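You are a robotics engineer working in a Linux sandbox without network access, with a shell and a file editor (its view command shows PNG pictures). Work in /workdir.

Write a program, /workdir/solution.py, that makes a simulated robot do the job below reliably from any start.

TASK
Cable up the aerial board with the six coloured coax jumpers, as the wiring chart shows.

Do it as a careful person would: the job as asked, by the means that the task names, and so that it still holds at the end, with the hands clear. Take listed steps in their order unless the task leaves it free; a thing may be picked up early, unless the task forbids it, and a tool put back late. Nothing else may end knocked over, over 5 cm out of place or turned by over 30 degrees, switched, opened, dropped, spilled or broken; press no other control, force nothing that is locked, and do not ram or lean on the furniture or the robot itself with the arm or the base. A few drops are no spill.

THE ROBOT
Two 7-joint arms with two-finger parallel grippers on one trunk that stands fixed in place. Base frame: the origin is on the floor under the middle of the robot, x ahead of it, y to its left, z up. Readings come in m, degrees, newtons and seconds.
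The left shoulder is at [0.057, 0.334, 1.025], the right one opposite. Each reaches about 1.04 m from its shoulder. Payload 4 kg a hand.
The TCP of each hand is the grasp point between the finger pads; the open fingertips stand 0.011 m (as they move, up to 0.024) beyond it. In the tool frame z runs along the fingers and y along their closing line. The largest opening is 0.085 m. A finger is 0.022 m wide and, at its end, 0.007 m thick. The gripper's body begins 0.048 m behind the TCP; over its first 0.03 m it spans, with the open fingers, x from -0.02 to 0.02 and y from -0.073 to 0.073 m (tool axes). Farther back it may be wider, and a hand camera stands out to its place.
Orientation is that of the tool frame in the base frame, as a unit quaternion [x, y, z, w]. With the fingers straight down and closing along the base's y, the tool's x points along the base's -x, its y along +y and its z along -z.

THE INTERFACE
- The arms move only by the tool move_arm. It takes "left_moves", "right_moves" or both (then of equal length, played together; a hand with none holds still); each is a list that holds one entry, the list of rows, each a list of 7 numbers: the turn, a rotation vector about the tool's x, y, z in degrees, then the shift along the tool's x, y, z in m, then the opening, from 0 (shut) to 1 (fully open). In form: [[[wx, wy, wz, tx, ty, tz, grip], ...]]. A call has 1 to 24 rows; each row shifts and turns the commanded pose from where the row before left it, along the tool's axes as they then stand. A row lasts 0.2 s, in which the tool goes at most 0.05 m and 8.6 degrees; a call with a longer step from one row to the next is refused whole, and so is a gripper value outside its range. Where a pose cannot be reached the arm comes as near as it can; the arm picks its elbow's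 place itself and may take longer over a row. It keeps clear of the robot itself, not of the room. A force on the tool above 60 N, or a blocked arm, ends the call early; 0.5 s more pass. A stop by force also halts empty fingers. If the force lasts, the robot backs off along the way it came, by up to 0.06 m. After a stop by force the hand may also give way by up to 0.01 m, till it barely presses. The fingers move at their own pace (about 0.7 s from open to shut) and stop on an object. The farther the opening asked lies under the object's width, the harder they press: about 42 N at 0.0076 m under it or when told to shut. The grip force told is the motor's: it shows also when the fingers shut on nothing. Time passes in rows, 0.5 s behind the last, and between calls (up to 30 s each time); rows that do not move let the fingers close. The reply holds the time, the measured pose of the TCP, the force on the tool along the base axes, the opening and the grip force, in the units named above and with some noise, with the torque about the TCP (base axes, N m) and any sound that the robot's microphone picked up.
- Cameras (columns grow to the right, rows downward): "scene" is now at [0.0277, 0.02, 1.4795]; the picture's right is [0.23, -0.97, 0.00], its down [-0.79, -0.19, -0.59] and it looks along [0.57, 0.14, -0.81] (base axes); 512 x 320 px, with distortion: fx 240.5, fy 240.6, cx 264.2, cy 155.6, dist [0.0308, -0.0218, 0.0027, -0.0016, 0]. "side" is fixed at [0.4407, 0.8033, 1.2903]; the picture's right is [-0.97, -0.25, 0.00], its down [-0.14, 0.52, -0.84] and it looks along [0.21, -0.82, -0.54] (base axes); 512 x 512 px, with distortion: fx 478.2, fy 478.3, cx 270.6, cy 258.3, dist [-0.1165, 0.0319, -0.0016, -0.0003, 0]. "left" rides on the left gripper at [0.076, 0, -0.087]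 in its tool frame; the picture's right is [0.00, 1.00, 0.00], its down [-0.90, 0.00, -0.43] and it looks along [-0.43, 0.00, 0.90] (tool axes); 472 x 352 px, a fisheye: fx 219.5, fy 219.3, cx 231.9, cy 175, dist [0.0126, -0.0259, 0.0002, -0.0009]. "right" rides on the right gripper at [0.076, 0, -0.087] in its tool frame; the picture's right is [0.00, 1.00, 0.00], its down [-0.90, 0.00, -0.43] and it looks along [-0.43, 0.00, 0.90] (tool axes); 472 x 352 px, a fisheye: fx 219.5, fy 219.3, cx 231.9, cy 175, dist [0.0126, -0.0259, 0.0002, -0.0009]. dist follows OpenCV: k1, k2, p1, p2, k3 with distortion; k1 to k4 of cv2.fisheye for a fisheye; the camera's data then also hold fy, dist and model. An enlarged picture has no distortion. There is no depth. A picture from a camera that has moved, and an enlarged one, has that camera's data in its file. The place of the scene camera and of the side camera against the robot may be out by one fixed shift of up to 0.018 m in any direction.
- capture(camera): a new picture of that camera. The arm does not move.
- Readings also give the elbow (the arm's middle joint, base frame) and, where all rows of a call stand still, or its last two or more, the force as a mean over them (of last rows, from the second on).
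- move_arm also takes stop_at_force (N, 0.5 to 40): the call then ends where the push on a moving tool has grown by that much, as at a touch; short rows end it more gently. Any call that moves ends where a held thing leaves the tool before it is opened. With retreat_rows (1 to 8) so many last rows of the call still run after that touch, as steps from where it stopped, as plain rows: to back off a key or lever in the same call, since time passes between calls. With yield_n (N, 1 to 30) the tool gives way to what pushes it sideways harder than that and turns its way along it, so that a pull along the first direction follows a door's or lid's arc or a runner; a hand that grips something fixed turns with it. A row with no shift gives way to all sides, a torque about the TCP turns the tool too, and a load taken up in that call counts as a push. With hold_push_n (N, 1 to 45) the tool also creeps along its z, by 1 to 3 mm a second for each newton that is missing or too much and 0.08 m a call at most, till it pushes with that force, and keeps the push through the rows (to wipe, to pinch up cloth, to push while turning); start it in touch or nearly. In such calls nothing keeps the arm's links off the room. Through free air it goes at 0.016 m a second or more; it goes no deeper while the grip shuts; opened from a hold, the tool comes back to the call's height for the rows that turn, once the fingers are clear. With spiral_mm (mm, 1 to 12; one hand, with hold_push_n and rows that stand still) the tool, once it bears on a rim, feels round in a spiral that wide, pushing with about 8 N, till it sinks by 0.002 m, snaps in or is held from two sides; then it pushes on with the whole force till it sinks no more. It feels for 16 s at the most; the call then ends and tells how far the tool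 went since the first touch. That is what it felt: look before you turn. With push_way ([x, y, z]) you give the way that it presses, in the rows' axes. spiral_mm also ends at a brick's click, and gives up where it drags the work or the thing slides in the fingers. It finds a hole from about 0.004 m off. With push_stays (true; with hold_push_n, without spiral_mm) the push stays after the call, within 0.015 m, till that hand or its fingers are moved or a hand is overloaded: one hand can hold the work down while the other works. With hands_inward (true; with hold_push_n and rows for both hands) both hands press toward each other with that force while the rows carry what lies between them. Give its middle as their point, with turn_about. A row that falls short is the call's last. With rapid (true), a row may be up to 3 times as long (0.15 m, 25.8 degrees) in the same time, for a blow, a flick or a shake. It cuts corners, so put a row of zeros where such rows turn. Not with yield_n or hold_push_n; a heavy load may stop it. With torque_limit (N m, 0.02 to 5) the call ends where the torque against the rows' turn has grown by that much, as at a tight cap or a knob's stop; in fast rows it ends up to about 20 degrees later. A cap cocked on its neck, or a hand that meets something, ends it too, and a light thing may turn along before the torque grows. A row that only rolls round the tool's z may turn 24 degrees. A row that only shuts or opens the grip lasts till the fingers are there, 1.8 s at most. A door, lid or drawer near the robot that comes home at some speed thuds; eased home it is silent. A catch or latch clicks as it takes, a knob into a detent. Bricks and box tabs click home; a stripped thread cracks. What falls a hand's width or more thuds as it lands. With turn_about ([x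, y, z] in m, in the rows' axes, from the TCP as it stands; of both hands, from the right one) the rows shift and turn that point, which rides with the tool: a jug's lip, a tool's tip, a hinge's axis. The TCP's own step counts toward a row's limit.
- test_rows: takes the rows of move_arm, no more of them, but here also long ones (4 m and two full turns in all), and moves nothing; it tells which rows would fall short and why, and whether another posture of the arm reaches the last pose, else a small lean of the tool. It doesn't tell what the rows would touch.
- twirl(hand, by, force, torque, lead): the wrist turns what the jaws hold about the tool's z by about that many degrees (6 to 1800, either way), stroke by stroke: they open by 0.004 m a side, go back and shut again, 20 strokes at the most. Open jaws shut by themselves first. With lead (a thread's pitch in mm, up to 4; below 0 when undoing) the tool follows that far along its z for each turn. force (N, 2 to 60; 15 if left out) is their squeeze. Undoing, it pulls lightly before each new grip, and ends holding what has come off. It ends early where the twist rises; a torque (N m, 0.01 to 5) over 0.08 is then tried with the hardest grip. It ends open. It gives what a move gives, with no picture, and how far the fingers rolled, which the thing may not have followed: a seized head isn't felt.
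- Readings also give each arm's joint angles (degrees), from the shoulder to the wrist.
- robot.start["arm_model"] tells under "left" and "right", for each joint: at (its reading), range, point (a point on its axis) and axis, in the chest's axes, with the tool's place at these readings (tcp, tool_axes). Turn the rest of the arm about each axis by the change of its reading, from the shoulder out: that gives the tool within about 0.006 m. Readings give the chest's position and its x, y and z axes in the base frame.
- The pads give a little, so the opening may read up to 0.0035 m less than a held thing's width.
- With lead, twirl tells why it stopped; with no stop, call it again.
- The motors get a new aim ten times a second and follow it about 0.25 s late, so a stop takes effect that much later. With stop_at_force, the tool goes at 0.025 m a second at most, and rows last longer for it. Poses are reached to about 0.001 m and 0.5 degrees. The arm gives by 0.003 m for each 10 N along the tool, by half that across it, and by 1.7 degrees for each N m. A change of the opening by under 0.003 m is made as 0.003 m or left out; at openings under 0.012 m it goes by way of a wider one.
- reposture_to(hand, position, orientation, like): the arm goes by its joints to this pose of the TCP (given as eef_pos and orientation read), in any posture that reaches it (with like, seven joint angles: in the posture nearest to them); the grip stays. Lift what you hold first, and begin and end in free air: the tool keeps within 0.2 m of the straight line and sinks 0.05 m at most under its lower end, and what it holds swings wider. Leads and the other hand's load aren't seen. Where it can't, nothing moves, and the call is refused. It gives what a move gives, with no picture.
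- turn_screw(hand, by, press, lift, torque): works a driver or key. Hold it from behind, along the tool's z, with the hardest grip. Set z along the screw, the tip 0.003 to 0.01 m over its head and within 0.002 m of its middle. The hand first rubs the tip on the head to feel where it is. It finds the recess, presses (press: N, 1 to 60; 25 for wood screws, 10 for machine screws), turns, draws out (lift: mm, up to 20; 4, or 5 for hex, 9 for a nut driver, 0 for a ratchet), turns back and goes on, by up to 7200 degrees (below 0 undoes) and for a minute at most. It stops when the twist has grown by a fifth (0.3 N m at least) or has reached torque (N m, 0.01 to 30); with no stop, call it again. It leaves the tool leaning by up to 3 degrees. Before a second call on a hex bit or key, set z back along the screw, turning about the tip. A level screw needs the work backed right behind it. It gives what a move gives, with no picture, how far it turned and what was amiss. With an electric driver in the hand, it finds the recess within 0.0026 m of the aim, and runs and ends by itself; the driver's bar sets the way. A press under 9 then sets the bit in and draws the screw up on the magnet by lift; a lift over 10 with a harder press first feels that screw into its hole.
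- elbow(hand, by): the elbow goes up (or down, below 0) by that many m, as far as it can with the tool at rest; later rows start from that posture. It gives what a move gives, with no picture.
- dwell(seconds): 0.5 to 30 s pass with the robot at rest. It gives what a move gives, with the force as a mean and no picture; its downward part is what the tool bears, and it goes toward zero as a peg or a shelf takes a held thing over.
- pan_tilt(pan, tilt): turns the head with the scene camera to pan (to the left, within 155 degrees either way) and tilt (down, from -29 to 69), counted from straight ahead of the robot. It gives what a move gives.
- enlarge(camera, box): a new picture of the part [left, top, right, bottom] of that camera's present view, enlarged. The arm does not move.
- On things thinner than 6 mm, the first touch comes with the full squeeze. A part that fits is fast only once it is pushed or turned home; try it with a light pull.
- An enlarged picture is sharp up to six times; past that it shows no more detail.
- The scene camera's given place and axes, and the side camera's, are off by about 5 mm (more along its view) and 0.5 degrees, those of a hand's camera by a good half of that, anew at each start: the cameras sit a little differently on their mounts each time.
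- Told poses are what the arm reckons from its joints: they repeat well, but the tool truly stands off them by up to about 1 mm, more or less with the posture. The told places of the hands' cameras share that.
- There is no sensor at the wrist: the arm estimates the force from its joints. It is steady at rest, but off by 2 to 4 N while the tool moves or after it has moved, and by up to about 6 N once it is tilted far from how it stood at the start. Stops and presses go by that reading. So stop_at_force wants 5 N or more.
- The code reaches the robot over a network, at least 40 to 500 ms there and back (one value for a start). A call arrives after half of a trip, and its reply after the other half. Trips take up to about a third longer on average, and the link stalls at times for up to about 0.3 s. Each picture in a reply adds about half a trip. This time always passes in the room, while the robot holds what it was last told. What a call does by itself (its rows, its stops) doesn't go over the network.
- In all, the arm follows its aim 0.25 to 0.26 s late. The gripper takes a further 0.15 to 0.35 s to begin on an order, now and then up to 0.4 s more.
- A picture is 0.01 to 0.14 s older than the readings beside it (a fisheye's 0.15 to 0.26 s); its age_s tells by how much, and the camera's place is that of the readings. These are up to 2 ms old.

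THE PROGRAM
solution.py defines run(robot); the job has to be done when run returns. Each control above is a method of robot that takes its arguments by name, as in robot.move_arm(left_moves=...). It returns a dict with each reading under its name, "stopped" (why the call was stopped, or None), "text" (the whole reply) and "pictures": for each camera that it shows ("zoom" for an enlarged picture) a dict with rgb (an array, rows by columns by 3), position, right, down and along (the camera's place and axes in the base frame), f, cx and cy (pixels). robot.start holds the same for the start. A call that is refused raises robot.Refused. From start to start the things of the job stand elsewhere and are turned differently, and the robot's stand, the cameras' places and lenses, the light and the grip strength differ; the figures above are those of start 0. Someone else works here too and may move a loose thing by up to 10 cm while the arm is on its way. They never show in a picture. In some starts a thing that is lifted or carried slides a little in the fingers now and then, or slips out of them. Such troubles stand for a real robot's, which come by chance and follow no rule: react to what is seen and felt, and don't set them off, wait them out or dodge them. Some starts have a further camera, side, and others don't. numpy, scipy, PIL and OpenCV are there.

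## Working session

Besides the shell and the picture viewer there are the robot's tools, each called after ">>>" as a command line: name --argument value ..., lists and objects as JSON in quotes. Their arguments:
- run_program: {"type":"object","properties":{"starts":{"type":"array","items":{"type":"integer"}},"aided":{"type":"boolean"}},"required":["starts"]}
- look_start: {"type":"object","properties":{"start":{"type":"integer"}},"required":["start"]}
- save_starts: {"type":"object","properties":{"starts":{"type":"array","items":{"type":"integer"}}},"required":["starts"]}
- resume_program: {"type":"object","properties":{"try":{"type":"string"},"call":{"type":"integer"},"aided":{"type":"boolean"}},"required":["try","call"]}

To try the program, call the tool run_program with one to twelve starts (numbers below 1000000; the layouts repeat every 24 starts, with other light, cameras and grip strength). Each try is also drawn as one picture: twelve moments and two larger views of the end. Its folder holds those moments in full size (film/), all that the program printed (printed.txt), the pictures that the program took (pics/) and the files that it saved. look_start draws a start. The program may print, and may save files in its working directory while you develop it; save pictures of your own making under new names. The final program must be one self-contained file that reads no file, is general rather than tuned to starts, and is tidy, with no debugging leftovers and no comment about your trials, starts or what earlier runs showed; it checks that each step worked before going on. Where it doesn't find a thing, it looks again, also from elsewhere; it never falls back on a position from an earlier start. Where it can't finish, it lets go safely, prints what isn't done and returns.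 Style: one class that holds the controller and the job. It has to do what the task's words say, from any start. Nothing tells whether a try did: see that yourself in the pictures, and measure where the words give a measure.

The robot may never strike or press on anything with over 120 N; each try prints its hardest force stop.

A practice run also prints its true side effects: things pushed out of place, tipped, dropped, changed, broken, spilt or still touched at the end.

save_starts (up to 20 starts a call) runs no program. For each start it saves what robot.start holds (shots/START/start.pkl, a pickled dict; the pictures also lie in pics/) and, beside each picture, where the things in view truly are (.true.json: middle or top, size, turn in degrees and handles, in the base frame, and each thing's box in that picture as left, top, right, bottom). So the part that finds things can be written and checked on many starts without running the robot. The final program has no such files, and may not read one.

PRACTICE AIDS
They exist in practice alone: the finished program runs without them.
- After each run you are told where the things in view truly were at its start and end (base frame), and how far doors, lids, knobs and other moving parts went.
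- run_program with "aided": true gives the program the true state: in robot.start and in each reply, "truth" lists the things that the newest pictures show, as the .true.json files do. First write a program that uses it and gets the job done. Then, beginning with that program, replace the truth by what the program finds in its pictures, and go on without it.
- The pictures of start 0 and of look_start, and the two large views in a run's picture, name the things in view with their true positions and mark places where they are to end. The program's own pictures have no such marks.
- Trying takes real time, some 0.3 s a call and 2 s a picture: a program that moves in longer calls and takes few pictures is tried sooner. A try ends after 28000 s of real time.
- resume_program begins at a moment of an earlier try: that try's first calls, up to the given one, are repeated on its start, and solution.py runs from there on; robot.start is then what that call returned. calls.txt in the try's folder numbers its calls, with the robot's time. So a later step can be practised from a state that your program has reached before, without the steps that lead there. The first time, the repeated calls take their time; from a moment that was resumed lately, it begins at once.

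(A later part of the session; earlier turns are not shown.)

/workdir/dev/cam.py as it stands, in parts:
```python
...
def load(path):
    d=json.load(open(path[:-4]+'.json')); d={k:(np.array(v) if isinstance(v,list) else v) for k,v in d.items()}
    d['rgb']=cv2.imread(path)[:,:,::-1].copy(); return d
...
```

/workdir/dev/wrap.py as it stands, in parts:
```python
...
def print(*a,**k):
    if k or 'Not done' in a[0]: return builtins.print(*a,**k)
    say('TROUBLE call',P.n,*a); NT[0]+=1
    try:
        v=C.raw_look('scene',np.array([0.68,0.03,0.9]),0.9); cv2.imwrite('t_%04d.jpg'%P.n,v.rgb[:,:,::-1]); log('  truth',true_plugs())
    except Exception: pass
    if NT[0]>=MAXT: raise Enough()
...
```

>>> run_program --starts '[120,121,122,123,124,125,126,127,128,129,130,131]' --aided false

```text
start 120: the program ran to its end; ended at 1057 s after 569 calls; force stops 0; side effects: none; picture: runs/063_start120/film.png
truly, at the start (base frame, m): black coax jumper middle [0.48, 0.317, 0.742]; black coax plug middle [0.553, 0.37, 0.747], turned -70.0 degrees; black coax plug middle [0.569, 0.325, 0.747], turned -70.0 degrees; white coax jumper middle [0.807, 0.03, 0.743]; white coax plug middle [0.83, -0.056, 0.747], turned -155.0 degrees; white coax plug middle [0.782, -0.056, 0.747], turned -3.0 degrees; yellow coax jumper middle [0.795, 0.367, 0.743]; yellow coax plug middle [0.715, 0.327, 0.747], turned -81.0 degrees; yellow coax plug middle [0.706, 0.375, 0.747], turned -81.0 degrees; red coax jumper middle [0.51, -0.205, 0.743]; red coax plug middle [0.582, -0.151, 0.747], turned -68.0 degrees; red coax plug middle [0.599, -0.196, 0.747], turned -68.0 degrees; blue coax jumper middle [0.785, 0.137, 0.743]; blue coax plug middle [0.767, 0.224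, 0.747], turned 1.0 degrees; blue coax plug middle [0.815, 0.221, 0.747], turned -2.0 degrees; green coax jumper middle [0.877, -0.227, 0.743]
truly, at the end (base frame, m): black coax jumper middle [0.625, 0.179, 0.856]; black coax plug middle [0.582, 0.22, 0.803], turned 34.0 degrees; black coax plug middle [0.661, 0.217, 0.803], turned -150.0 degrees; white coax jumper middle [0.636, 0.191, 0.849]; white coax plug middle [0.659, 0.146, 0.803], turned 147.0 degrees; white coax plug middle [0.581, 0.168, 0.803], turned -94.0 degrees; yellow coax jumper middle [0.622, 0.116, 0.873]; yellow coax plug middle [0.579, 0.086, 0.803], turned -150.0 degrees; yellow coax plug middle [0.658, 0.086, 0.803], turned -125.0 degrees; red coax jumper middle [0.617, -0.025, 0.883]; red coax plug middle [0.578, 0.032, 0.803], turned -140.0 degrees; red coax plug middle [0.654, -0.07, 0.803], turned -128.0 degrees; blue coax jumper middle [0.612, 0.036, 0.835]; blue coax plug middle [0.656, 0.018, 0.803], turned 154.0 degrees; blue coax plug middle [0.577, -0.014, 0.803], turned -118.0 degrees; green coax jumper middle [0.606, -0.011, 0.847]

start 121: the program ran to its end; ended at 1103 s after 614 calls; force stops 0; side effects: none; picture: runs/063_start121/film.png
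truly, at the start (base frame, m): black coax jumper middle [0.514, 0.254, 0.743]; black coax plug middle [0.596, 0.289, 0.747], turned 97.0 degrees; black coax plug middle [0.603, 0.242, 0.747], turned -82.0 degrees; white coax jumper middle [0.812, -0.012, 0.745]; white coax plug middle [0.864, -0.086, 0.747], turned 18.0 degrees; white coax plug middle [0.796, -0.104, 0.747], turned 23.0 degrees; yellow coax jumper middle [0.923, 0.279, 0.743]; yellow coax plug middle [0.849, 0.228, 0.747], turned -73.0 degrees; yellow coax plug middle [0.834, 0.273, 0.747], turned -73.0 degrees; red coax jumper middle [0.472, -0.243, 0.74]; red coax plug middle [0.557, -0.267, 0.747], turned 59.0 degrees; red coax plug middle [0.533, -0.309, 0.747], turned 59.0 degrees; blue coax jumper middle [0.806, -0.006, 0.745]; blue coax plug middle [0.78, 0.08, 0.748], turned -132.0 degrees; blue coax plug middle [0.841, 0.079, 0.747], turned 173.0 degrees; green coax jumper middle [0.727, -0.323, 0.743]
truly, at the end (base frame, m): black coax jumper middle [0.649, 0.176, 0.882]; black coax plug middle [0.684, 0.153, 0.803], turned 135.0 degrees; black coax plug middle [0.605, 0.158, 0.803], turned 142.0 degrees; white coax jumper middle [0.643, 0.1, 0.886]; white coax plug middle [0.602, 0.107, 0.803], turned -137.0 degrees; white coax plug middle [0.679, 0.081, 0.803], turned -93.0 degrees; yellow coax jumper middle [0.642, 0.06, 0.845]; yellow coax plug middle [0.675, 0.021, 0.803], turned 133.0 degrees; yellow coax plug middle [0.595, 0.025, 0.803], turned -109.0 degrees; red coax jumper middle [0.633, -0.076, 0.882]; red coax plug middle [0.592, -0.029, 0.803], turned -170.0 degrees; red coax plug middle [0.664, -0.134, 0.803], turned -92.0 degrees; blue coax jumper middle [0.631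, -0.11, 0.844]; blue coax plug middle [0.589, -0.076, 0.804], turned -70.0 degrees; blue coax plug middle [0.67, -0.049, 0.805], turned 158.0 degrees; green coax jumper middle [0.629, -0.086, 0.881]

start 122: the program ran to its end; ended at 964 s after 588 calls; force stops 0; side effects: none; picture: runs/063_start122/film.png
truly, at the start (base frame, m): black coax jumper middle [0.492, 0.266, 0.743]; black coax plug middle [0.567, 0.314, 0.747], turned -74.0 degrees; black coax plug middle [0.581, 0.269, 0.747], turned -72.0 degrees; white coax jumper middle [0.832, -0.043, 0.748]; white coax plug middle [0.875, -0.107, 0.747], turned -170.0 degrees; white coax plug middle [0.827, -0.115, 0.747], turned -171.0 degrees; yellow coax jumper middle [0.845, 0.3, 0.743]; yellow coax plug middle [0.783, 0.236, 0.747], turned -62.0 degrees; yellow coax plug middle [0.759, 0.278, 0.747], turned -62.0 degrees; red coax jumper middle [0.533, -0.289, 0.743]; red coax plug middle [0.622, -0.28, 0.747], turned -98.0 degrees; red coax plug middle [0.614, -0.328, 0.747], turned -99.0 degrees; blue coax jumper middle [0.79, -0.058, 0.744]; blue coax plug middle [0.779, 0.031, 0.747], turned -8.0 degrees; blue coax plug middle [0.826, 0.024, 0.747], turned -130.0 degrees; green coax jumper middle [0.798, -0.293, 0.743]
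truly, at the end (base frame, m): black coax jumper middle [0.637, 0.082, 0.875]; black coax plug middle [0.594, 0.112, 0.803], turned 33.0 degrees; black coax plug middle [0.673, 0.11, 0.803], turned -146.0 degrees; white coax jumper middle [0.641, 0.074, 0.867]; white coax plug middle [0.671, 0.038, 0.803], turned 33.0 degrees; white coax plug middle [0.593, 0.06, 0.803], turned -2.0 degrees; yellow coax jumper middle [0.633, 0.008, 0.874]; yellow coax plug middle [0.59, -0.022, 0.803], turned -145.0 degrees; yellow coax plug middle [0.67, -0.022, 0.803], turned -122.0 degrees; red coax jumper middle [0.653, -0.104, 0.862]; red coax plug middle [0.666, -0.177, 0.803], turned 149.0 degrees; red coax plug middle [0.589, -0.076, 0.803], turned -39.0 degrees; blue coax jumper middle [0.621, -0.063, 0.849]; blue coax plug middle [0.668, -0.09, 0.803], turned 97.0 degrees; blue coax plug middle [0.588, -0.122, 0.803], turned 11.0 degrees; green coax jumper middle [0.63, -0.126, 0.877]

start 123: the program ran to its end; ended at 1101 s after 588 calls; force stops 0; side effects: none; picture: runs/063_start123/film.png
truly, at the start (base frame, m): black coax jumper middle [0.584, 0.187, 0.743]; black coax plug middle [0.658, 0.236, 0.747], turned -48.0 degrees; black coax plug middle [0.673, 0.191, 0.747], turned 106.0 degrees; white coax jumper middle [0.879, -0.109, 0.743]; white coax plug middle [0.858, -0.196, 0.747], turned 175.0 degrees; white coax plug middle [0.816, -0.172, 0.747], turned -32.0 degrees; yellow coax jumper middle [0.864, 0.221, 0.743]; yellow coax plug middle [0.781, 0.188, 0.747], turned -86.0 degrees; yellow coax plug middle [0.776, 0.235, 0.747], turned -86.0 degrees; red coax jumper middle [0.504, -0.288, 0.743]; red coax plug middle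 [0.593, -0.282, 0.747], turned 79.0 degrees; red coax plug middle [0.584, -0.329, 0.747], turned -101.0 degrees; blue coax jumper middle [0.84, -0.01, 0.743]; blue coax plug middle [0.825, 0.078, 0.747], turned -2.0 degrees; blue coax plug middle [0.873, 0.073, 0.747], turned -4.0 degrees; green coax jumper middle [0.846, -0.287, 0.743]
truly, at the end (base frame, m): black coax jumper middle [0.642, 0.1, 0.883]; black coax plug middle [0.679, 0.082, 0.803], turned 136.0 degrees; black coax plug middle [0.6, 0.079, 0.803], turned 143.0 degrees; white coax jumper middle [0.647, 0.041, 0.822]; white coax plug middle [0.683, 0.011, 0.803], turned -150.0 degrees; white coax plug middle [0.603, 0.027, 0.803], turned -157.0 degrees; yellow coax jumper middle [0.646, -0.022, 0.873]; yellow coax plug middle [0.607, -0.055, 0.803], turned -139.0 degrees; yellow coax plug middle [0.686, -0.049, 0.803], turned -127.0 degrees; red coax jumper middle [0.655, -0.163, 0.883]; red coax plug middle [0.61, -0.109, 0.803], turned -137.0 degrees; red coax plug middle [0.693, -0.205, 0.803], turned -129.0 degrees; blue coax jumper middle [0.642, -0.102, 0.831]; blue coax plug middle [0.611, -0.156, 0.803], turned -152.0 degrees; blue coax plug middle [0.689, -0.117, 0.803], turned -137.0 degrees; green coax jumper middle [0.646, -0.146, 0.839]

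start 124: the program ran to its end; ended at 1030 s after 573 calls; force stops 0; side effects: none; picture: runs/063_start124/film.png
truly, at the start (base frame, m): black coax jumper middle [0.586, 0.261, 0.743]; black coax plug middle [0.669, 0.295, 0.747], turned -76.0 degrees; black coax plug middle [0.675, 0.247, 0.747], turned 94.0 degrees; white coax jumper middle [0.807, -0.048, 0.743]; white coax plug middle [0.862, -0.119, 0.747], turned 21.0 degrees; white coax plug middle [0.817, -0.137, 0.747], turned 22.0 degrees; yellow coax jumper middle [0.837, 0.269, 0.743]; yellow coax plug middle [0.748, 0.283, 0.747], turned -117.0 degrees; yellow coax plug middle [0.769, 0.327, 0.747], turned -117.0 degrees; red coax jumper middle [0.544, -0.241, 0.743]; red coax plug middle [0.632, -0.223, 0.747], turned -92.0 degrees; red coax plug middle [0.629, -0.271, 0.747], turned -93.0 degrees; blue coax jumper middle [0.854, 0.114, 0.743]; blue coax plug middle [0.818, 0.196, 0.747], turned 12.0 degrees; blue coax plug middle [0.866, 0.203, 0.747], turned 10.0 degrees; green coax jumper middle [0.801, -0.235, 0.743]
truly, at the end (base frame, m): black coax jumper middle [0.656, 0.2, 0.881]; black coax plug middle [0.694, 0.179, 0.803], turned 138.0 degrees; black coax plug middle [0.614, 0.176, 0.803], turned 139.0 degrees; white coax jumper middle [0.658, 0.116, 0.886]; white coax plug middle [0.617, 0.124, 0.803], turned -109.0 degrees; white coax plug middle [0.697, 0.107, 0.803], turned -92.0 degrees; yellow coax jumper middle [0.664, 0.08, 0.858]; yellow coax plug middle [0.699, 0.047, 0.803], turned 138.0 degrees; yellow coax plug middle [0.62, 0.042, 0.803], turned -97.0 degrees; red coax jumper middle [0.689, -0.035, 0.86]; red coax plug middle [0.705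, -0.108, 0.803], turned 156.0 degrees; red coax plug middle [0.623, -0.012, 0.803], turned -37.0 degrees; blue coax jumper middle [0.654, -0.002, 0.838]; blue coax plug middle [0.624, -0.058, 0.803], turned -145.0 degrees; blue coax plug middle [0.702, -0.021, 0.803], turned -131.0 degrees; green coax jumper middle [0.661, -0.055, 0.83]

start 125: the program ran to its end; ended at 993 s after 628 calls; force stops 0; side effects: none; picture: runs/063_start125/film.png
truly, at the start (base frame, m): black coax jumper middle [0.584, 0.357, 0.743]; black coax plug middle [0.673, 0.365, 0.747], turned -77.0 degrees; black coax plug middle [0.664, 0.318, 0.747], turned 77.0 degrees; white coax jumper middle [0.841, 0.095, 0.743]; white coax plug middle [0.869, 0.01, 0.747], turned 92.0 degrees; white coax plug middle [0.821, 0.008, 0.747], turned 2.0 degrees; yellow coax jumper middle [0.848, 0.329, 0.743]; yellow coax plug middle [0.769, 0.288, 0.747], turned -81.0 degrees; yellow coax plug middle [0.759, 0.335, 0.747], turned -81.0 degrees; red coax jumper middle [0.58, -0.194, 0.743]; red coax plug middle [0.669, -0.187, 0.747], turned -100.0 degrees; red coax plug middle [0.659, -0.234, 0.747], turned -101.0 degrees; blue coax jumper middle [0.854, 0.101, 0.744]; blue coax plug middle [0.803, 0.174, 0.747], turned -78.0 degrees; blue coax plug middle [0.848, 0.19, 0.747], turned -161.0 degrees; green coax jumper middle [0.886, -0.198, 0.743]
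truly, at the end (base frame, m): black coax jumper middle [0.664, 0.175, 0.858]; black coax plug middle [0.62, 0.214, 0.803], turned 42.0 degrees; black coax plug middle [0.699, 0.214, 0.803], turned -153.0 degrees; white coax jumper middle [0.661, 0.156, 0.887]; white coax plug middle [0.621, 0.162, 0.803], turned -125.0 degrees; white coax plug middle [0.7, 0.143, 0.803], turned -101.0 degrees; yellow coax jumper middle [0.667, 0.115, 0.861]; yellow coax plug middle [0.7, 0.082, 0.803], turned 131.0 degrees; yellow coax plug middle [0.621, 0.08, 0.803], turned -102.0 degrees; red coax jumper middle [0.666, -0.027, 0.884]; red coax plug middle [0.622, 0.026, 0.803], turned -136.0 degrees; red coax plug middle [0.703, -0.071, 0.804], turned -133.0 degrees; blue coax jumper middle [0.658, 0.028, 0.828]; blue coax plug middle [0.701, 0.015, 0.803], turned 157.0 degrees; blue coax plug middle [0.623, -0.02, 0.803], turned -128.0 degrees; green coax jumper middle [0.648, -0.021, 0.835]

start 126: the program ran to its end; ended at 1087 s after 610 calls; force stops 0; side effects: none; picture: runs/063_start126/film.png
truly, at the start (base frame, m): black coax jumper middle [0.496, 0.251, 0.743]; black coax plug middle [0.572, 0.297, 0.747], turned 107.0 degrees; black coax plug middle [0.585, 0.251, 0.747], turned -74.0 degrees; white coax jumper middle [0.85, 0.0, 0.743]; white coax plug middle [0.84, -0.088, 0.747], turned 164.0 degrees; white coax plug middle [0.795, -0.07, 0.747], turned -24.0 degrees; yellow coax jumper middle [0.816, 0.279, 0.743]; yellow coax plug middle [0.738, 0.236, 0.747], turned -79.0 degrees; yellow coax plug middle [0.727, 0.283, 0.747], turned -79.0 degrees; red coax jumper middle [0.572, -0.229, 0.743]; red coax plug middle [0.659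, -0.21, 0.747], turned -92.0 degrees; red coax plug middle [0.656, -0.258, 0.747], turned -93.0 degrees; blue coax jumper middle [0.852, 0.108, 0.743]; blue coax plug middle [0.788, 0.165, 0.747], turned 29.0 degrees; blue coax plug middle [0.825, 0.197, 0.747], turned 32.0 degrees; green coax jumper middle [0.85, -0.249, 0.743]
truly, at the end (base frame, m): black coax jumper middle [0.629, 0.108, 0.84]; black coax plug middle [0.584, 0.147, 0.803], turned 37.0 degrees; black coax plug middle [0.663, 0.151, 0.803], turned -144.0 degrees; white coax jumper middle [0.632, 0.111, 0.824]; white coax plug middle [0.667, 0.08, 0.803], turned -151.0 degrees; white coax plug middle [0.587, 0.095, 0.803], turned -159.0 degrees; yellow coax jumper middle [0.638, 0.055, 0.849]; yellow coax plug middle [0.67, 0.02, 0.803], turned 138.0 degrees; yellow coax plug middle [0.592, 0.013, 0.803], turned -77.0 degrees; red coax jumper middle [0.64, -0.094, 0.884]; red coax plug middle [0.595, -0.041, 0.803], turned -136.0 degrees; red coax plug middle [0.679, -0.135, 0.803], turned -129.0 degrees; blue coax jumper middle [0.627, -0.033, 0.832]; blue coax plug middle [0.597, -0.087, 0.803], turned -140.0 degrees; blue coax plug middle [0.674, -0.048, 0.803], turned -129.0 degrees; green coax jumper middle [0.632, -0.078, 0.839]
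yellow jumper: move_arm was stopped: stopped in row 5 (right hand): the held thing left the tool; the commanded pose is now the measured one

start 127: the program ran to its end; ended at 1105 s after 649 calls; force stops 0; side effects: none; picture: runs/063_start127/film.png
truly, at the start (base frame, m): black coax jumper middle [0.561, 0.344, 0.743]; black coax plug middle [0.649, 0.36, 0.747], turned -72.0 degrees; black coax plug middle [0.644, 0.312, 0.747], turned 82.0 degrees; white coax jumper middle [0.82, -0.02, 0.743]; white coax plug middle [0.851, -0.103, 0.747], turned -152.0 degrees; white coax plug middle [0.803, -0.108, 0.747], turned 3.0 degrees; yellow coax jumper middle [0.835, 0.354, 0.743]; yellow coax plug middle [0.757, 0.311, 0.747], turned -79.0 degrees; yellow coax plug middle [0.746, 0.357, 0.747], turned -79.0 degrees; red coax jumper middle [0.481, -0.204, 0.742]; red coax plug middle [0.568, -0.183, 0.747], turned 91.0 degrees; red coax plug middle [0.566, -0.231, 0.747], turned -92.0 degrees; blue coax jumper middle [0.872, 0.094, 0.743]; blue coax plug middle [0.825, 0.171, 0.747], turned 20.0 degrees; blue coax plug middle [0.872, 0.183, 0.747], turned 17.0 degrees; green coax jumper middle [0.841, -0.259, 0.743]
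truly, at the end (base frame, m): black coax jumper middle [0.627, 0.162, 0.87]; black coax plug middle [0.58, 0.189, 0.803], turned 49.0 degrees; black coax plug middle [0.658, 0.2, 0.803], turned -146.0 degrees; white coax jumper middle [0.626, 0.133, 0.887]; white coax plug middle [0.587, 0.137, 0.803], turned -122.0 degrees; white coax plug middle [0.668, 0.129, 0.803], turned -82.0 degrees; yellow coax jumper middle [0.636, 0.091, 0.876]; yellow coax plug middle [0.599, 0.056, 0.803], turned -138.0 degrees; yellow coax plug middle [0.677, 0.07, 0.803], turned -116.0 degrees; red coax jumper middle [0.653, -0.039, 0.884]; red coax plug middle [0.607, 0.003, 0.803], turned -140.0 degrees; red coax plug middle [0.7, -0.084, 0.803], turned -102.0 degrees; blue coax jumper middle [0.642, 0.012, 0.834]; blue coax plug middle [0.687, 0.003, 0.803], turned 164.0 degrees; blue coax plug middle [0.614, -0.043, 0.803], turned -126.0 degrees; green coax jumper middle [0.652, -0.037, 0.873]
green jumper: the plug has shifted in the fingers

start 128: the program ran to its end; ended at 1128 s after 633 calls; force stops 0; side effects: none; picture: runs/063_start128/film.png
truly, at the start (base frame, m): black coax jumper middle [0.597, 0.279, 0.743]; black coax plug middle [0.682, 0.307, 0.747], turned -64.0 degrees; black coax plug middle [0.684, 0.259, 0.747], turned 90.0 degrees; white coax jumper middle [0.839, -0.008, 0.745]; white coax plug middle [0.87, -0.093, 0.747], turned -173.0 degrees; white coax plug middle [0.824, -0.094, 0.747], turned -175.0 degrees; yellow coax jumper middle [0.861, 0.293, 0.743]; yellow coax plug middle [0.789, 0.24, 0.747], turned -71.0 degrees; yellow coax plug middle [0.772, 0.285, 0.747], turned -71.0 degrees; red coax jumper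 middle [0.569, -0.253, 0.743]; red coax plug middle [0.656, -0.233, 0.747], turned -91.0 degrees; red coax plug middle [0.654, -0.281, 0.747], turned -92.0 degrees; blue coax jumper middle [0.841, 0.042, 0.745]; blue coax plug middle [0.791, 0.118, 0.747], turned 17.0 degrees; blue coax plug middle [0.849, 0.132, 0.747], turned 10.0 degrees; green coax jumper middle [0.914, -0.244, 0.743]
truly, at the end (base frame, m): black coax jumper middle [0.627, 0.159, 0.881]; black coax plug middle [0.667, 0.139, 0.804], turned 147.0 degrees; black coax plug middle [0.588, 0.133, 0.803], turned 141.0 degrees; white coax jumper middle [0.646, 0.11, 0.857]; white coax plug middle [0.673, 0.068, 0.803], turned 130.0 degrees; white coax plug middle [0.593, 0.081, 0.803], turned -68.0 degrees; yellow coax jumper middle [0.639, 0.033, 0.874]; yellow coax plug middle [0.6, -0.001, 0.803], turned -139.0 degrees; yellow coax plug middle [0.678, 0.008, 0.803], turned -122.0 degrees; red coax jumper middle [0.651, -0.106, 0.884]; red coax plug middle [0.605, -0.055, 0.803], turned -136.0 degrees; red coax plug middle [0.692, -0.146, 0.803], turned -130.0 degrees; blue coax jumper middle [0.65, -0.118, 0.836]; blue coax plug middle [0.609, -0.101, 0.803], turned -50.0 degrees; blue coax plug middle [0.684, -0.06, 0.803], turned 155.0 degrees; green coax jumper middle [0.645, -0.093, 0.855]

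start 129: the program ran to its end; ended at 1281 s after 630 calls; force stops 0; side effects: none; picture: runs/063_start129/film.png
truly, at the start (base frame, m): black coax jumper middle [0.589, 0.213, 0.743]; black coax plug middle [0.66, 0.267, 0.747], turned -45.0 degrees; black coax plug middle [0.678, 0.222, 0.747], turned 109.0 degrees; white coax jumper middle [0.808, -0.078, 0.743]; white coax plug middle [0.846, -0.159, 0.747], turned -147.0 degrees; white coax plug middle [0.798, -0.167, 0.747], turned 7.0 degrees; yellow coax jumper middle [0.825, 0.264, 0.743]; yellow coax plug middle [0.741, 0.234, 0.747], turned -89.0 degrees; yellow coax plug middle [0.738, 0.282, 0.747], turned -89.0 degrees; red coax jumper middle [0.557, -0.295, 0.743]; red coax plug middle [0.645, -0.28, 0.747], turned -95.0 degrees; red coax plug middle [0.641, -0.328, 0.747], turned -95.0 degrees; blue coax jumper middle [0.865, 0.091, 0.743]; blue coax plug middle [0.811, 0.161, 0.747], turned 26.0 degrees; blue coax plug middle [0.855, 0.18, 0.747], turned 23.0 degrees; green coax jumper middle [0.818, -0.309, 0.743]
truly, at the end (base frame, m): black coax jumper middle [0.623, 0.142, 0.882]; black coax plug middle [0.66, 0.121, 0.803], turned 136.0 degrees; black coax plug middle [0.581, 0.118, 0.803], turned 144.0 degrees; white coax jumper middle [0.639, 0.092, 0.859]; white coax plug middle [0.583, 0.066, 0.803], turned 109.0 degrees; white coax plug middle [0.663, 0.049, 0.803], turned -134.0 degrees; yellow coax jumper middle [0.629, 0.018, 0.872]; yellow coax plug middle [0.587, -0.016, 0.803], turned -153.0 degrees; yellow coax plug middle [0.665, -0.011, 0.803], turned -116.0 degrees; red coax jumper middle [0.633, -0.123, 0.884]; red coax plug middle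 [0.589, -0.07, 0.803], turned -135.0 degrees; red coax plug middle [0.671, -0.166, 0.803], turned -129.0 degrees; blue coax jumper middle [0.62, -0.062, 0.833]; blue coax plug middle [0.59, -0.117, 0.803], turned -138.0 degrees; blue coax plug middle [0.668, -0.079, 0.803], turned -139.0 degrees; green coax jumper middle [0.626, -0.112, 0.828]

start 130: the program ran to its end; ended at 1032 s after 610 calls; force stops 0; side effects: none; picture: runs/063_start130/film.png
truly, at the start (base frame, m): black coax jumper middle [0.598, 0.364, 0.743]; black coax plug middle [0.686, 0.377, 0.747], turned -73.0 degrees; black coax plug middle [0.68, 0.329, 0.747], turned 81.0 degrees; white coax jumper middle [0.836, 0.048, 0.745]; white coax plug middle [0.84, -0.042, 0.748], turned 29.0 degrees; white coax plug middle [0.794, -0.03, 0.747], turned -12.0 degrees; yellow coax jumper middle [0.833, 0.328, 0.743]; yellow coax plug middle [0.745, 0.316, 0.747], turned -100.0 degrees; yellow coax plug middle [0.752, 0.364, 0.747], turned -100.0 degrees; red coax jumper middle [0.522, -0.209, 0.743]; red coax plug middle [0.592, -0.152, 0.747], turned -65.0 degrees; red coax plug middle [0.611, -0.196, 0.747], turned -66.0 degrees; blue coax jumper middle [0.871, 0.08, 0.745]; blue coax plug middle [0.863, 0.169, 0.748], turned -140.0 degrees; blue coax plug middle [0.909, 0.16, 0.747], turned 170.0 degrees; green coax jumper middle [0.879, -0.232, 0.743]
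truly, at the end (base frame, m): black coax jumper middle [0.645, 0.178, 0.839]; black coax plug middle [0.603, 0.221, 0.803], turned 33.0 degrees; black coax plug middle [0.682, 0.219, 0.803], turned -147.0 degrees; white coax jumper middle [0.647, 0.181, 0.824]; white coax plug middle [0.68, 0.147, 0.803], turned -152.0 degrees; white coax plug middle [0.602, 0.169, 0.803], turned -166.0 degrees; yellow coax jumper middle [0.643, 0.121, 0.869]; yellow coax plug middle [0.6, 0.087, 0.803], turned -146.0 degrees; yellow coax plug middle [0.679, 0.087, 0.803], turned -131.0 degrees; red coax jumper middle [0.635, -0.025, 0.883]; red coax plug middle [0.598, 0.033, 0.803], turned -136.0 degrees; red coax plug middle [0.675, -0.068, 0.803], turned -140.0 degrees; blue coax jumper middle [0.633, 0.042, 0.835]; blue coax plug middle [0.597, -0.013, 0.803], turned -148.0 degrees; blue coax plug middle [0.677, 0.019, 0.803], turned -83.0 degrees; green coax jumper middle [0.629, -0.009, 0.835]
yellow jumper: move_arm was stopped: stopped in row 4 (right hand): the held thing left the tool; the commanded pose is now the measured one

start 131: the program ran to its end; ended at 1047 s after 627 calls; force stops 0; side effects: none; picture: runs/063_start131/film.png
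truly, at the start (base frame, m): black coax jumper middle [0.531, 0.256, 0.742]; black coax plug middle [0.618, 0.239, 0.747], turned 64.0 degrees; black coax plug middle [0.597, 0.196, 0.747], turned 64.0 degrees; white coax jumper middle [0.935, -0.152, 0.75]; white coax plug middle [0.921, -0.233, 0.748], turned 170.0 degrees; white coax plug middle [0.869, -0.201, 0.747], turned 116.0 degrees; yellow coax jumper middle [0.934, 0.278, 0.743]; yellow coax plug middle [0.869, 0.217, 0.747], turned -65.0 degrees; yellow coax plug middle [0.847, 0.26, 0.747], turned -65.0 degrees; red coax jumper middle [0.506, -0.298, 0.737]; red coax plug middle [0.594, -0.293, 0.747], turned 78.0 degrees; red coax plug middle [0.584, -0.34, 0.747], turned 68.0 degrees; blue coax jumper middle [0.859, -0.073, 0.743]; blue coax plug middle [0.864, 0.017, 0.747], turned 128.0 degrees; blue coax plug middle [0.903, 0.002, 0.747], turned -17.0 degrees; green coax jumper middle [0.805, -0.289, 0.743]
truly, at the end (base frame, m): black coax jumper middle [0.674, 0.111, 0.882]; black coax plug middle [0.709, 0.089, 0.803], turned 129.0 degrees; black coax plug middle [0.63, 0.089, 0.803], turned 143.0 degrees; white coax jumper middle [0.678, 0.062, 0.85]; white coax plug middle [0.63, 0.037, 0.803], turned 64.0 degrees; white coax plug middle [0.709, 0.017, 0.803], turned -6.0 degrees; yellow coax jumper middle [0.677, -0.006, 0.849]; yellow coax plug middle [0.708, -0.043, 0.803], turned 142.0 degrees; yellow coax plug middle [0.63, -0.044, 0.803], turned -108.0 degrees; red coax jumper middle [0.691, -0.128, 0.869]; red coax plug middle [0.708, -0.199, 0.803], turned 125.0 degrees; red coax plug middle [0.629, -0.099, 0.803], turned -16.0 degrees; blue coax jumper middle [0.659, -0.088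, 0.837]; blue coax plug middle [0.708, -0.112, 0.803], turned 94.0 degrees; blue coax plug middle [0.629, -0.145, 0.803], turned 20.0 degrees; green coax jumper middle [0.663, -0.138, 0.842]
yellow jumper: move_arm was stopped: stopped in row 1 (left hand): the held thing left the tool; the commanded pose is now the measured one
```

```bash
cd /workdir; ls runs/063_start121/film runs/063_start121/pics | tail -30; tail -8 runs/063_start121/calls.txt | cut -c1-200; ls runs/063_start121
```

```text
607_zoom.json
607_zoom.png
609_zoom.json
609_zoom.png
610_zoom.json
610_zoom.png
612_zoom.json
612_zoom.png
614_zoom.json
614_zoom.png
623_zoom.json
623_zoom.png
624_zoom.json
624_zoom.png
626_zoom.json
626_zoom.png
627_zoom.json
627_zoom.png
629_zoom.json
629_zoom.png
631_zoom.json
631_zoom.png
639_zoom.json
639_zoom.png
641_zoom.json
641_zoom.png
653_zoom.json
653_zoom.png
655_zoom.json
655_zoom.png
606 1080.5 s move_arm
607 1082.8 s move_arm
608 1086.0 s move_arm
609 1091.1 s move_arm
610 1092.9 s move_arm
611 1096.3 s reposture_to
612 1098.0 s move_arm
613 1102.8 s reposture_to
calls.txt
film
film.png
pics
printed.txt
solution.py
```

View /workdir/runs/063_start121/film.png

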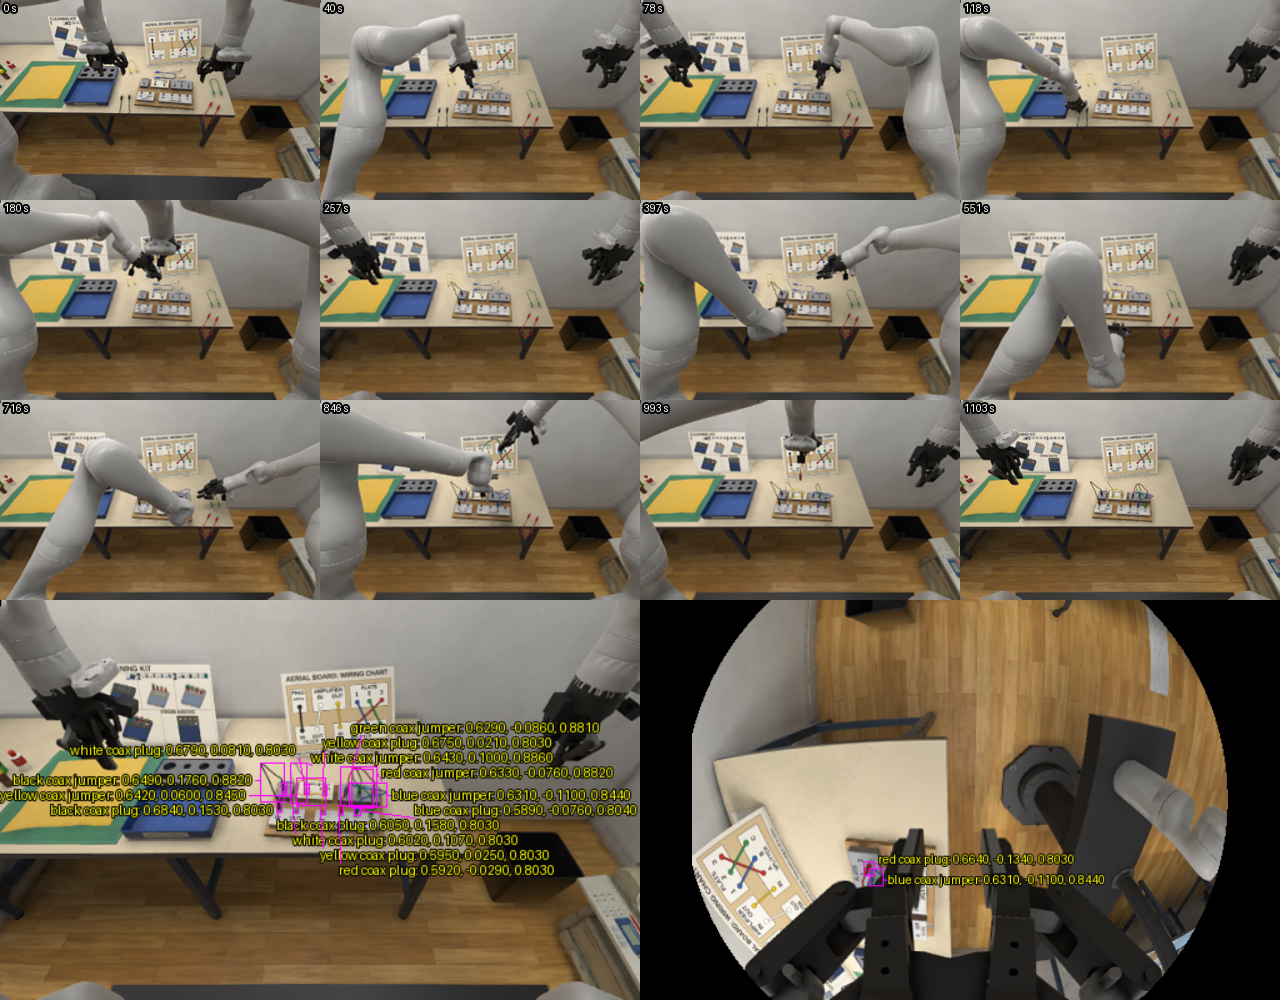

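```bash
cd /workdir; cat dev/hk_show.py; cat dev/mont.py; python - <<'E'
import json,glob
for f in sorted(glob.glob('/workdir/runs/063_start121/pics/*_zoom.json')):
    n=int(f.split('/')[-1].split('_')[0])
    if n>440:
        d=json.load(open(f)); print(n,[round(x,2) for x in d['position']],round(d['f']),end=' | ')
E
```

```text
def HOOK(C):
    v=C.look('scene',socket_places(C.board).mean(0),0.4); cv2.imwrite('show.jpg',v.rgb[:,:,::-1])
    say([(t['name'][:5],t['centre'],t.get('tilt')) for t in P.truth if 'plug' in t['name'] and 0.78<t['centre'][2]<0.85])
import sys,cv2,numpy as np
out=sys.argv[1]; cols=int(sys.argv[2]); S=int(sys.argv[3]); fs=sys.argv[4:]
ims=[]
for f in fs:
    im=cv2.imread(f); k=S/max(im.shape[:2]); im=cv2.resize(im,None,fx=k,fy=k,interpolation=cv2.INTER_CUBIC if k>1 else cv2.INTER_AREA)
    cv2.putText(im,f.split('/')[-1][:-4],(4,16),0,0.5,(0,0,255),1); ims.append(im)
H=max(i.shape[0] for i in ims); W=max(i.shape[1] for i in ims)
ims=[cv2.copyMakeBorder(i,0,H-i.shape[0],0,W-i.shape[1],0) for i in ims]
while len(ims)%cols: ims.append(np.zeros_like(ims[0]))
cv2.imwrite(out,np.vstack([np.hstack(ims[r:r+cols]) for r in range(0,len(ims),cols)]))
447 [0.46, -0.07, 0.89] 919 | 449 [0.46, -0.07, 0.85] 793 | 463 [0.04, -0.0, 1.49] 782 | 464 [0.04, -0.0, 1.49] 1104 | 465 [0.04, -0.0, 1.49] 1105 | 466 [0.04, -0.0, 1.49] 1102 | 467 [0.04, -0.0, 1.49] 1314 | 468 [0.04, -0.0, 1.49] 1314 | 469 [0.04, -0.0, 1.49] 1314 | 474 [0.54, -0.3, 0.89] 564 | 490 [0.38, 0.02, 1.06] 615 | 491 [0.58, -0.19, 1.24] 648 | 493 [0.48, 0.02, 1.01] 570 | 494 [0.58, -0.19, 1.24] 968 | 496 [0.52, 0.02, 0.99] 590 | 498 [0.52, 0.02, 0.99] 801 | 507 [0.57, -0.24, 1.05] 614 | 508 [0.44, 0.01, 1.21] 616 | 510 [0.57, -0.17, 1.06] 566 | 511 [0.44, 0.01, 1.21] 765 | 513 [0.57, -0.14, 1.03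] 597 | 515 [0.57, -0.14, 1.03] 804 | 525 [0.38, 0.02, 1.05] 614 | 526 [0.58, -0.18, 1.2] 619 | 528 [0.48, 0.08, 1.06] 565 | 529 [0.58, -0.18, 1.2] 834 | 531 [0.5, 0.05, 1.03] 589 | 533 [0.5, 0.05, 1.03] 790 | 540 [0.64, -0.21, 0.88] 892 | 542 [0.63, -0.21, 0.84] 804 | 555 [0.46, -0.11, 0.89] 918 | 557 [0.46, -0.11, 0.85] 813 | 582 [0.04, -0.0, 1.49] 782 | 583 [0.04, -0.0, 1.49] 1104 | 584 [0.04, -0.0, 1.49] 1105 | 585 [0.04, -0.0, 1.49] 1102 | 586 [0.04, -0.0, 1.49] 1314 | 587 [0.04, -0.0, 1.49] 1314 | 588 [0.04, -0.0, 1.49] 1314 | 592 [0.58, -0.28, 0.92] 577 | 606 [0.57, -0.24, 1.05] 615 | 607 [0.44, 0.01, 1.22] 634 | 609 [0.59, -0.13, 1.04] 567 | 610 [0.44, 0.01, 1.22] 878 | 612 [0.6, -0.1, 1.01] 597 | 614 [0.6, -0.1, 1.01] 805 | 623 [0.38, 0.02, 1.05] 614 | 624 [0.58, -0.18, 1.2] 623 | 626 [0.43, 0.0, 1.06] 565 | 627 [0.58, -0.18, 1.2] 732 | 629 [0.46, -0.0, 1.02] 597 | 631 [0.46, -0.0, 1.02] 799 | 639 [0.63, -0.26, 0.88] 904 | 641 [0.63, -0.26, 0.85] 800 | 653 [0.46, -0.02, 0.88] 901 | 655 [0.46, -0.02, 0.84] 806 | 
```

```bash
cd /workdir; P=runs/063_start121/pics; python dev/mont.py v/m.png 2 640 $P/463_zoom.png $P/465_zoom.png $P/582_zoom.png $P/584_zoom.png
```

```text
(no output)
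```

View /workdir/v/m.png

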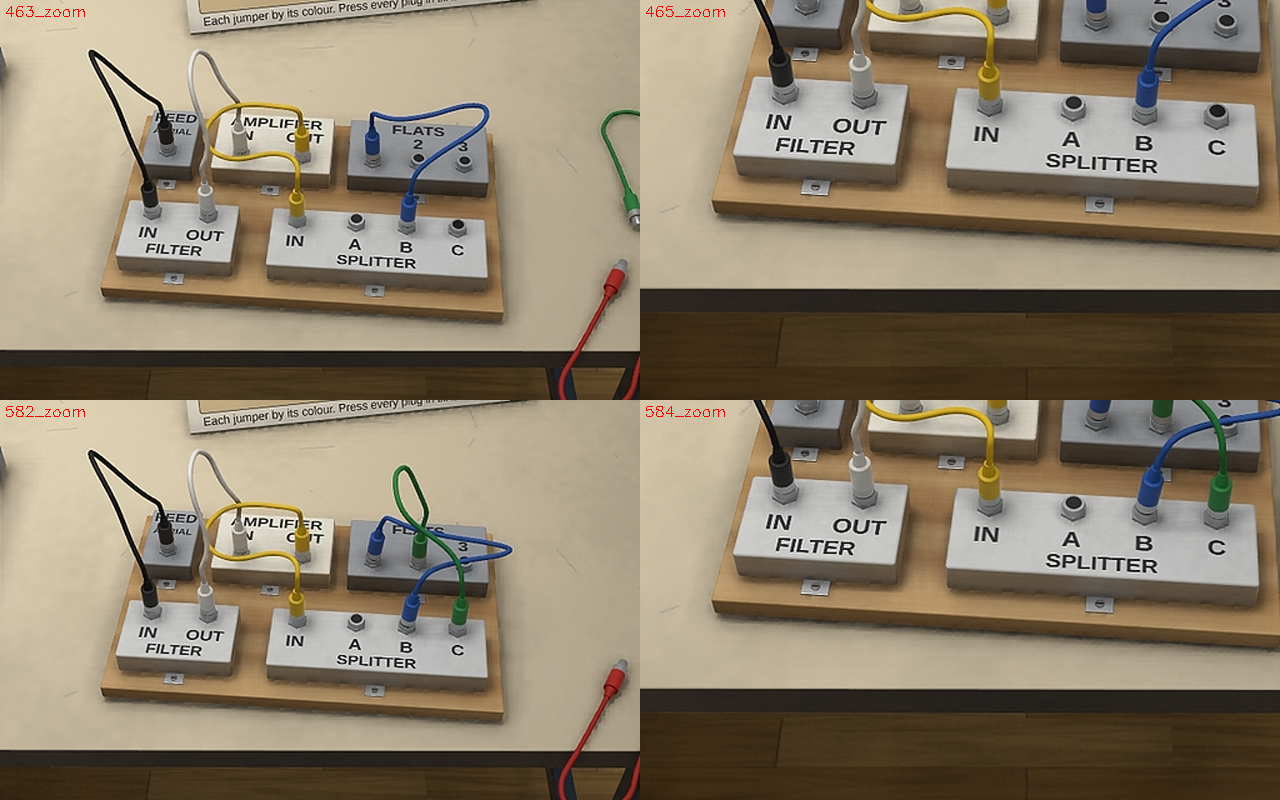

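```bash
cd /workdir; awk '$1>=425 && $1<=550' runs/063_start121/calls.txt | awk '{printf "%s:%s:%s ", $1,$2,substr($4,1,4)}'; echo; grep -h "seated" runs/052_start*/log.txt | sed 's/.*), //' | sort | uniq -c; grep -n "heard" start0/* -r 2>/dev/null | head -3; tail -12 dev/wrap.py
```

```text
425:768.2:move 426:769.2:move 427:770.2:move 428:771.7:move 429:773.6:move 430:775.0:move 431:779.4:move 432:783.8:repo 433:788.3:repo 434:792.8:repo 435:797.4:repo 436:799.3:move 437:803.4:repo 438:804.7:move 439:805.0:enla 440:805.3:enla 441:808.9:move 442:809.1:enla 443:809.5:enla 444:812.8:move 445:813.1:enla 446:815.6:move 447:815.9:enla 448:818.2:move 449:820.0:move 450:821.7:move 451:823.7:move 452:825.0:move 453:826.4:move 454:828.4:repo 455:829.8:move 456:830.0:enla 457:830.4:enla 458:833.8:move 459:834.0:enla 460:834.4:enla 461:837.8:move 462:838.0:enla 463:840.4:move 464:840.6:enla 465:842.6:move 466:844.4:move 467:845.9:move 468:848.1:move 469:849.8:move 470:851.2:move 471:852.8:repo 472:854.2:move 473:854.4:enla 474:854.8:enla 475:858.9:move 476:859.2:enla 477:859.6:enla 478:863.1:move 479:863.3:enla 480:865.9:move 481:866.1:enla 482:868.3:move 483:869.8:move 484:871.4:move 485:873.9:move 486:876.3:move 487:877.6:move 488:878.1:enla 489:880.0:move 490:880.3:enla 491:881.7:move 492:883.2:move 493:884.4:move 494:885.7:move 495:887.5:move 496:890.1:move 497:893.3:move 498:896.5:move 499:898.9:move 500:902.9:move 501:904.7:move 502:904.9:enla 503:906.8:move 504:907.1:enla 505:908.4:move 506:910.0:move 507:911.2:move 508:912.9:move 509:913.9:move 510:914.8:move 511:915.8:move 512:917.3:move 513:918.9:move 514:919.8:move 515:920.8:move 516:921.8:move 517:923.3:move 518:924.6:move 519:925.9:move 520:927.7:move 521:929.5:move 522:932.6:move 523:937.8:move 524:939.3:move 525:942.8:repo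 526:944.6:move 527:949.4:repo 528:949.6:enla 529:950.4:enla 530:950.8:enla 531:951.2:enla 532:951.6:enla 533:952.0:enla 534:952.3:enla 535:957.2:move 536:964.5:repo 537:966.9:move 538:967.1:enla 539:970.1:move 540:971.2:move 541:972.8:move 542:974.6:move 543:976.0:move 544:980.3:move 545:983.9:repo 546:987.5:repo 547:991.0:repo 548:992.8:move 549:996.2:repo 550:997.6:move 
     22 0)
     64 1)
     25 2)
      8 3)
      1 4)
      1 476 931   seated FLATS 2 right BA [ 0.6931 -0.0398  0.7913] true None
      1 484 792   seated FLATS 2 right BA [ 0.6917 -0.1602  0.7903] true None
      1 487 817   seated FLATS 2 right BA [ 0.6536 -0.0255  0.7908] true None
      1 489 954   seated SPLITTER C left BA [ 0.6204 -0.0871  0.7913] true None
      1 497 922   seated FLATS 2 right BA [ 0.6693 -0.1245  0.7903] true None
      1 497 936   seated FLATS 2 right BA [ 0.7034 -0.0935  0.7905] true None
      1 499 816   seated SPLITTER C left BA [ 0.6147 -0.2003  0.7903] true None
      1 500 835   seated FLATS 2 right BA [ 0.7009 -0.0307  0.7914] true None
      1 501 839   seated SPLITTER C left BA [ 0.5737 -0.0596  0.7908] true None
      1 502 881   seated FLATS 2 right BA [ 0.6668 -0.0901  0.791 ] true None
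      1 508 856   seated FLATS 2 right BA [ 0.6776 -0.0919  0.79  ] true None
      1 510 958   seated SPLITTER C left BA [ 0.6252 -0.1314  0.7905] true None
      1 511 1003   seated FLATS 2 right BA [ 0.7024 -0.0671  0.7909] true None
      1 511 836   seated FLATS 2 right BA [ 0.6889 -0.1015  0.7903] true None
      1 512 947   seated SPLITTER C left BA [ 0.5918 -0.1636  0.7903] true None
      1 515 856   seated SPLITTER C left BA [ 0.6223 -0.0675  0.7914] true None
      1 515 903   seated SPLITTER C left BA [ 0.5855 -0.1206  0.791 ] true None
      1 523 879   seated SPLITTER C left BA [ 0.6007 -0.1321  0.79  ] true None
      1 526 1028   seated SPLITTER C left BA [ 0.6249 -0.1061  0.7909] true None
      1 526 857   seated SPLITTER C left BA [ 0.6134 -0.1444  0.7903] true None
      1 531 1009   seated FLATS 2 right BA [ 0.6757 -0.0278  0.7916] true None
      1 538 961   seated FLATS 2 right BA [ 0.6665 -0.1322  0.7914] true None
      1 544 1032   seated SPLITTER C left BA [ 0.5957 -0.0616  0.7916] true None
      1 558 990   seated SPLITTER C left BA [ 0.5866 -0.1664  0.7914] true None
      1 581 1134 end: calls 581 clock 1133.9 seated 12
      1 586 960 end: calls 586 clock 959.5 seated 12
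      1 590 989 end: calls 590 clock 989.0 seated 12
      1 599 1122 end: calls 599 clock 1121.7 seated 12
      1 601 1114 end: calls 601 clock 1113.5 seated 12
      1 602 992 end: calls 602 clock 992.5 seated 12
      1 609 1069 end: calls 609 clock 1068.8 seated 12
      1 612 1030 end: calls 612 clock 1030.3 seated 12
      1 615 992 end: calls 615 clock 992.5 seated 12
      1 623 1208 end: calls 623 clock 1207.5 seated 12
      1 633 1202 end: calls 633 clock 1201.6 seated 12
      1 643 1141 end: calls 643 clock 1140.9 seated 12
def run(robot):
    global P,C
    P=Proxy(robot)
    if 'arm_model' in robot.start and robot.start['clock']==0: C=Cabler(P)
    else:
        d,n=pickle.load(open(RESUME,'rb')); C=Cabler.__new__(Cabler); vars(C).update(d); C.robot=P; P.n=n; vars(C).setdefault('gains',{k:np.ones(3,np.float32) for k in C.lens})
        if 'clock' in robot.start: C.now=robot.start
        Cabler.survey=lambda *a: None
    try: HOOK(C) if HOOK else C.run()
    except Enough: pass
    except Exception: say(traceback.format_exc()[-900:])
    say('end: calls',P.n,'clock',P.clock,'seated',len(C.seated))
```

```bash
cd /workdir; cp solution.py dev/final_063.py; cat > dev/probe.py <<'E'
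import numpy as np, cv2
def run(robot):
    s=robot.start
    print({k:s.get(k) for k in ('clock','stopped','heard','right_eef_pos','right_force','left_eef_pos')})
    r=robot.enlarge(camera='scene',box=[215,95,345,176])
    cv2.imwrite('show.jpg',r['pictures']['zoom']['rgb'][:,:,::-1])
    for t in r.get('truth',[]):
        if 'blue' in t['name']: print({k:v for k,v in t.items() if k not in ('box','boxes','size')})
E
cp dev/probe.py solution.py
```

```text
(no output)
```

>>> resume_program --try "063_start121" --call 527 --aided true

```text
start 121: the program ran to its end; ended at 951 s after 1 calls; force stops 0; side effects: none; picture: runs/064_start121/film.png
truly, at the start (base frame, m): black coax jumper middle [0.514, 0.254, 0.743]; black coax plug middle [0.596, 0.289, 0.747], turned 97.0 degrees; black coax plug middle [0.603, 0.242, 0.747], turned -82.0 degrees; white coax jumper middle [0.812, -0.012, 0.745]; white coax plug middle [0.864, -0.086, 0.747], turned 18.0 degrees; white coax plug middle [0.796, -0.104, 0.747], turned 23.0 degrees; yellow coax jumper middle [0.923, 0.279, 0.743]; yellow coax plug middle [0.849, 0.228, 0.747], turned -73.0 degrees; yellow coax plug middle [0.834, 0.273, 0.747], turned -73.0 degrees; red coax jumper middle [0.472, -0.243, 0.74]; red coax plug middle [0.557, -0.267, 0.747], turned 59.0 degrees; red coax plug middle [0.533, -0.309, 0.747], turned 59.0 degrees; blue coax jumper middle [0.806, -0.006, 0.745]; blue coax plug middle [0.78, 0.08, 0.748], turned -132.0 degrees; blue coax plug middle [0.841, 0.079, 0.747], turned 173.0 degrees; green coax jumper middle [0.727, -0.323, 0.743]
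truly, at the end (base frame, m): black coax jumper middle [0.649, 0.176, 0.882]; black coax plug middle [0.684, 0.153, 0.803], turned 135.0 degrees; black coax plug middle [0.605, 0.158, 0.803], turned 142.0 degrees; white coax jumper middle [0.643, 0.1, 0.886]; white coax plug middle [0.602, 0.107, 0.803], turned -135.0 degrees; white coax plug middle [0.679, 0.081, 0.803], turned -93.0 degrees; yellow coax jumper middle [0.641, 0.061, 0.848]; yellow coax plug middle [0.675, 0.021, 0.804], turned 131.0 degrees; yellow coax plug middle [0.594, 0.025, 0.809], turned -108.0 degrees; red coax jumper middle [0.472, -0.243, 0.74]; red coax plug middle [0.557, -0.267, 0.747], turned 59.0 degrees; red coax plug middle [0.533, -0.308, 0.747], turned 57.0 degrees; blue coax jumper middle [0.63, -0.113, 0.844]; blue coax plug middle [0.589, -0.077, 0.805], turned -75.0 degrees; blue coax plug middle [0.669, -0.049, 0.805], turned 162.0 degrees; green coax jumper middle [0.567, -0.233, 0.753]
{'clock': 950.6, 'stopped': None, 'heard': None, 'right_eef_pos': [0.4697, -0.42, 1.1199], 'right_force': [-1.2, -0.7, 1.8], 'left_eef_pos': [0.4702, 0.4204, 1.1201]}
{'name': 'blue coax jumper', 'centre': [0.63, -0.113, 0.844], 'corners': [[0.625, -0.169, 0.846], [0.641, -0.157, 0.837], [0.668, -0.052, 0.827], [0.59, -0.079, 0.826]], 'top_z': 0.855}
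{'name': 'blue coax plug', 'centre': [0.589, -0.077, 0.805], 'yaw': -75.0, 'tilt': 6, 'foot_top_z': [0.782, 0.827]}
{'name': 'blue coax plug', 'centre': [0.669, -0.049, 0.805], 'yaw': 162.0, 'tilt': 7, 'foot_top_z': [0.782, 0.828]}
```

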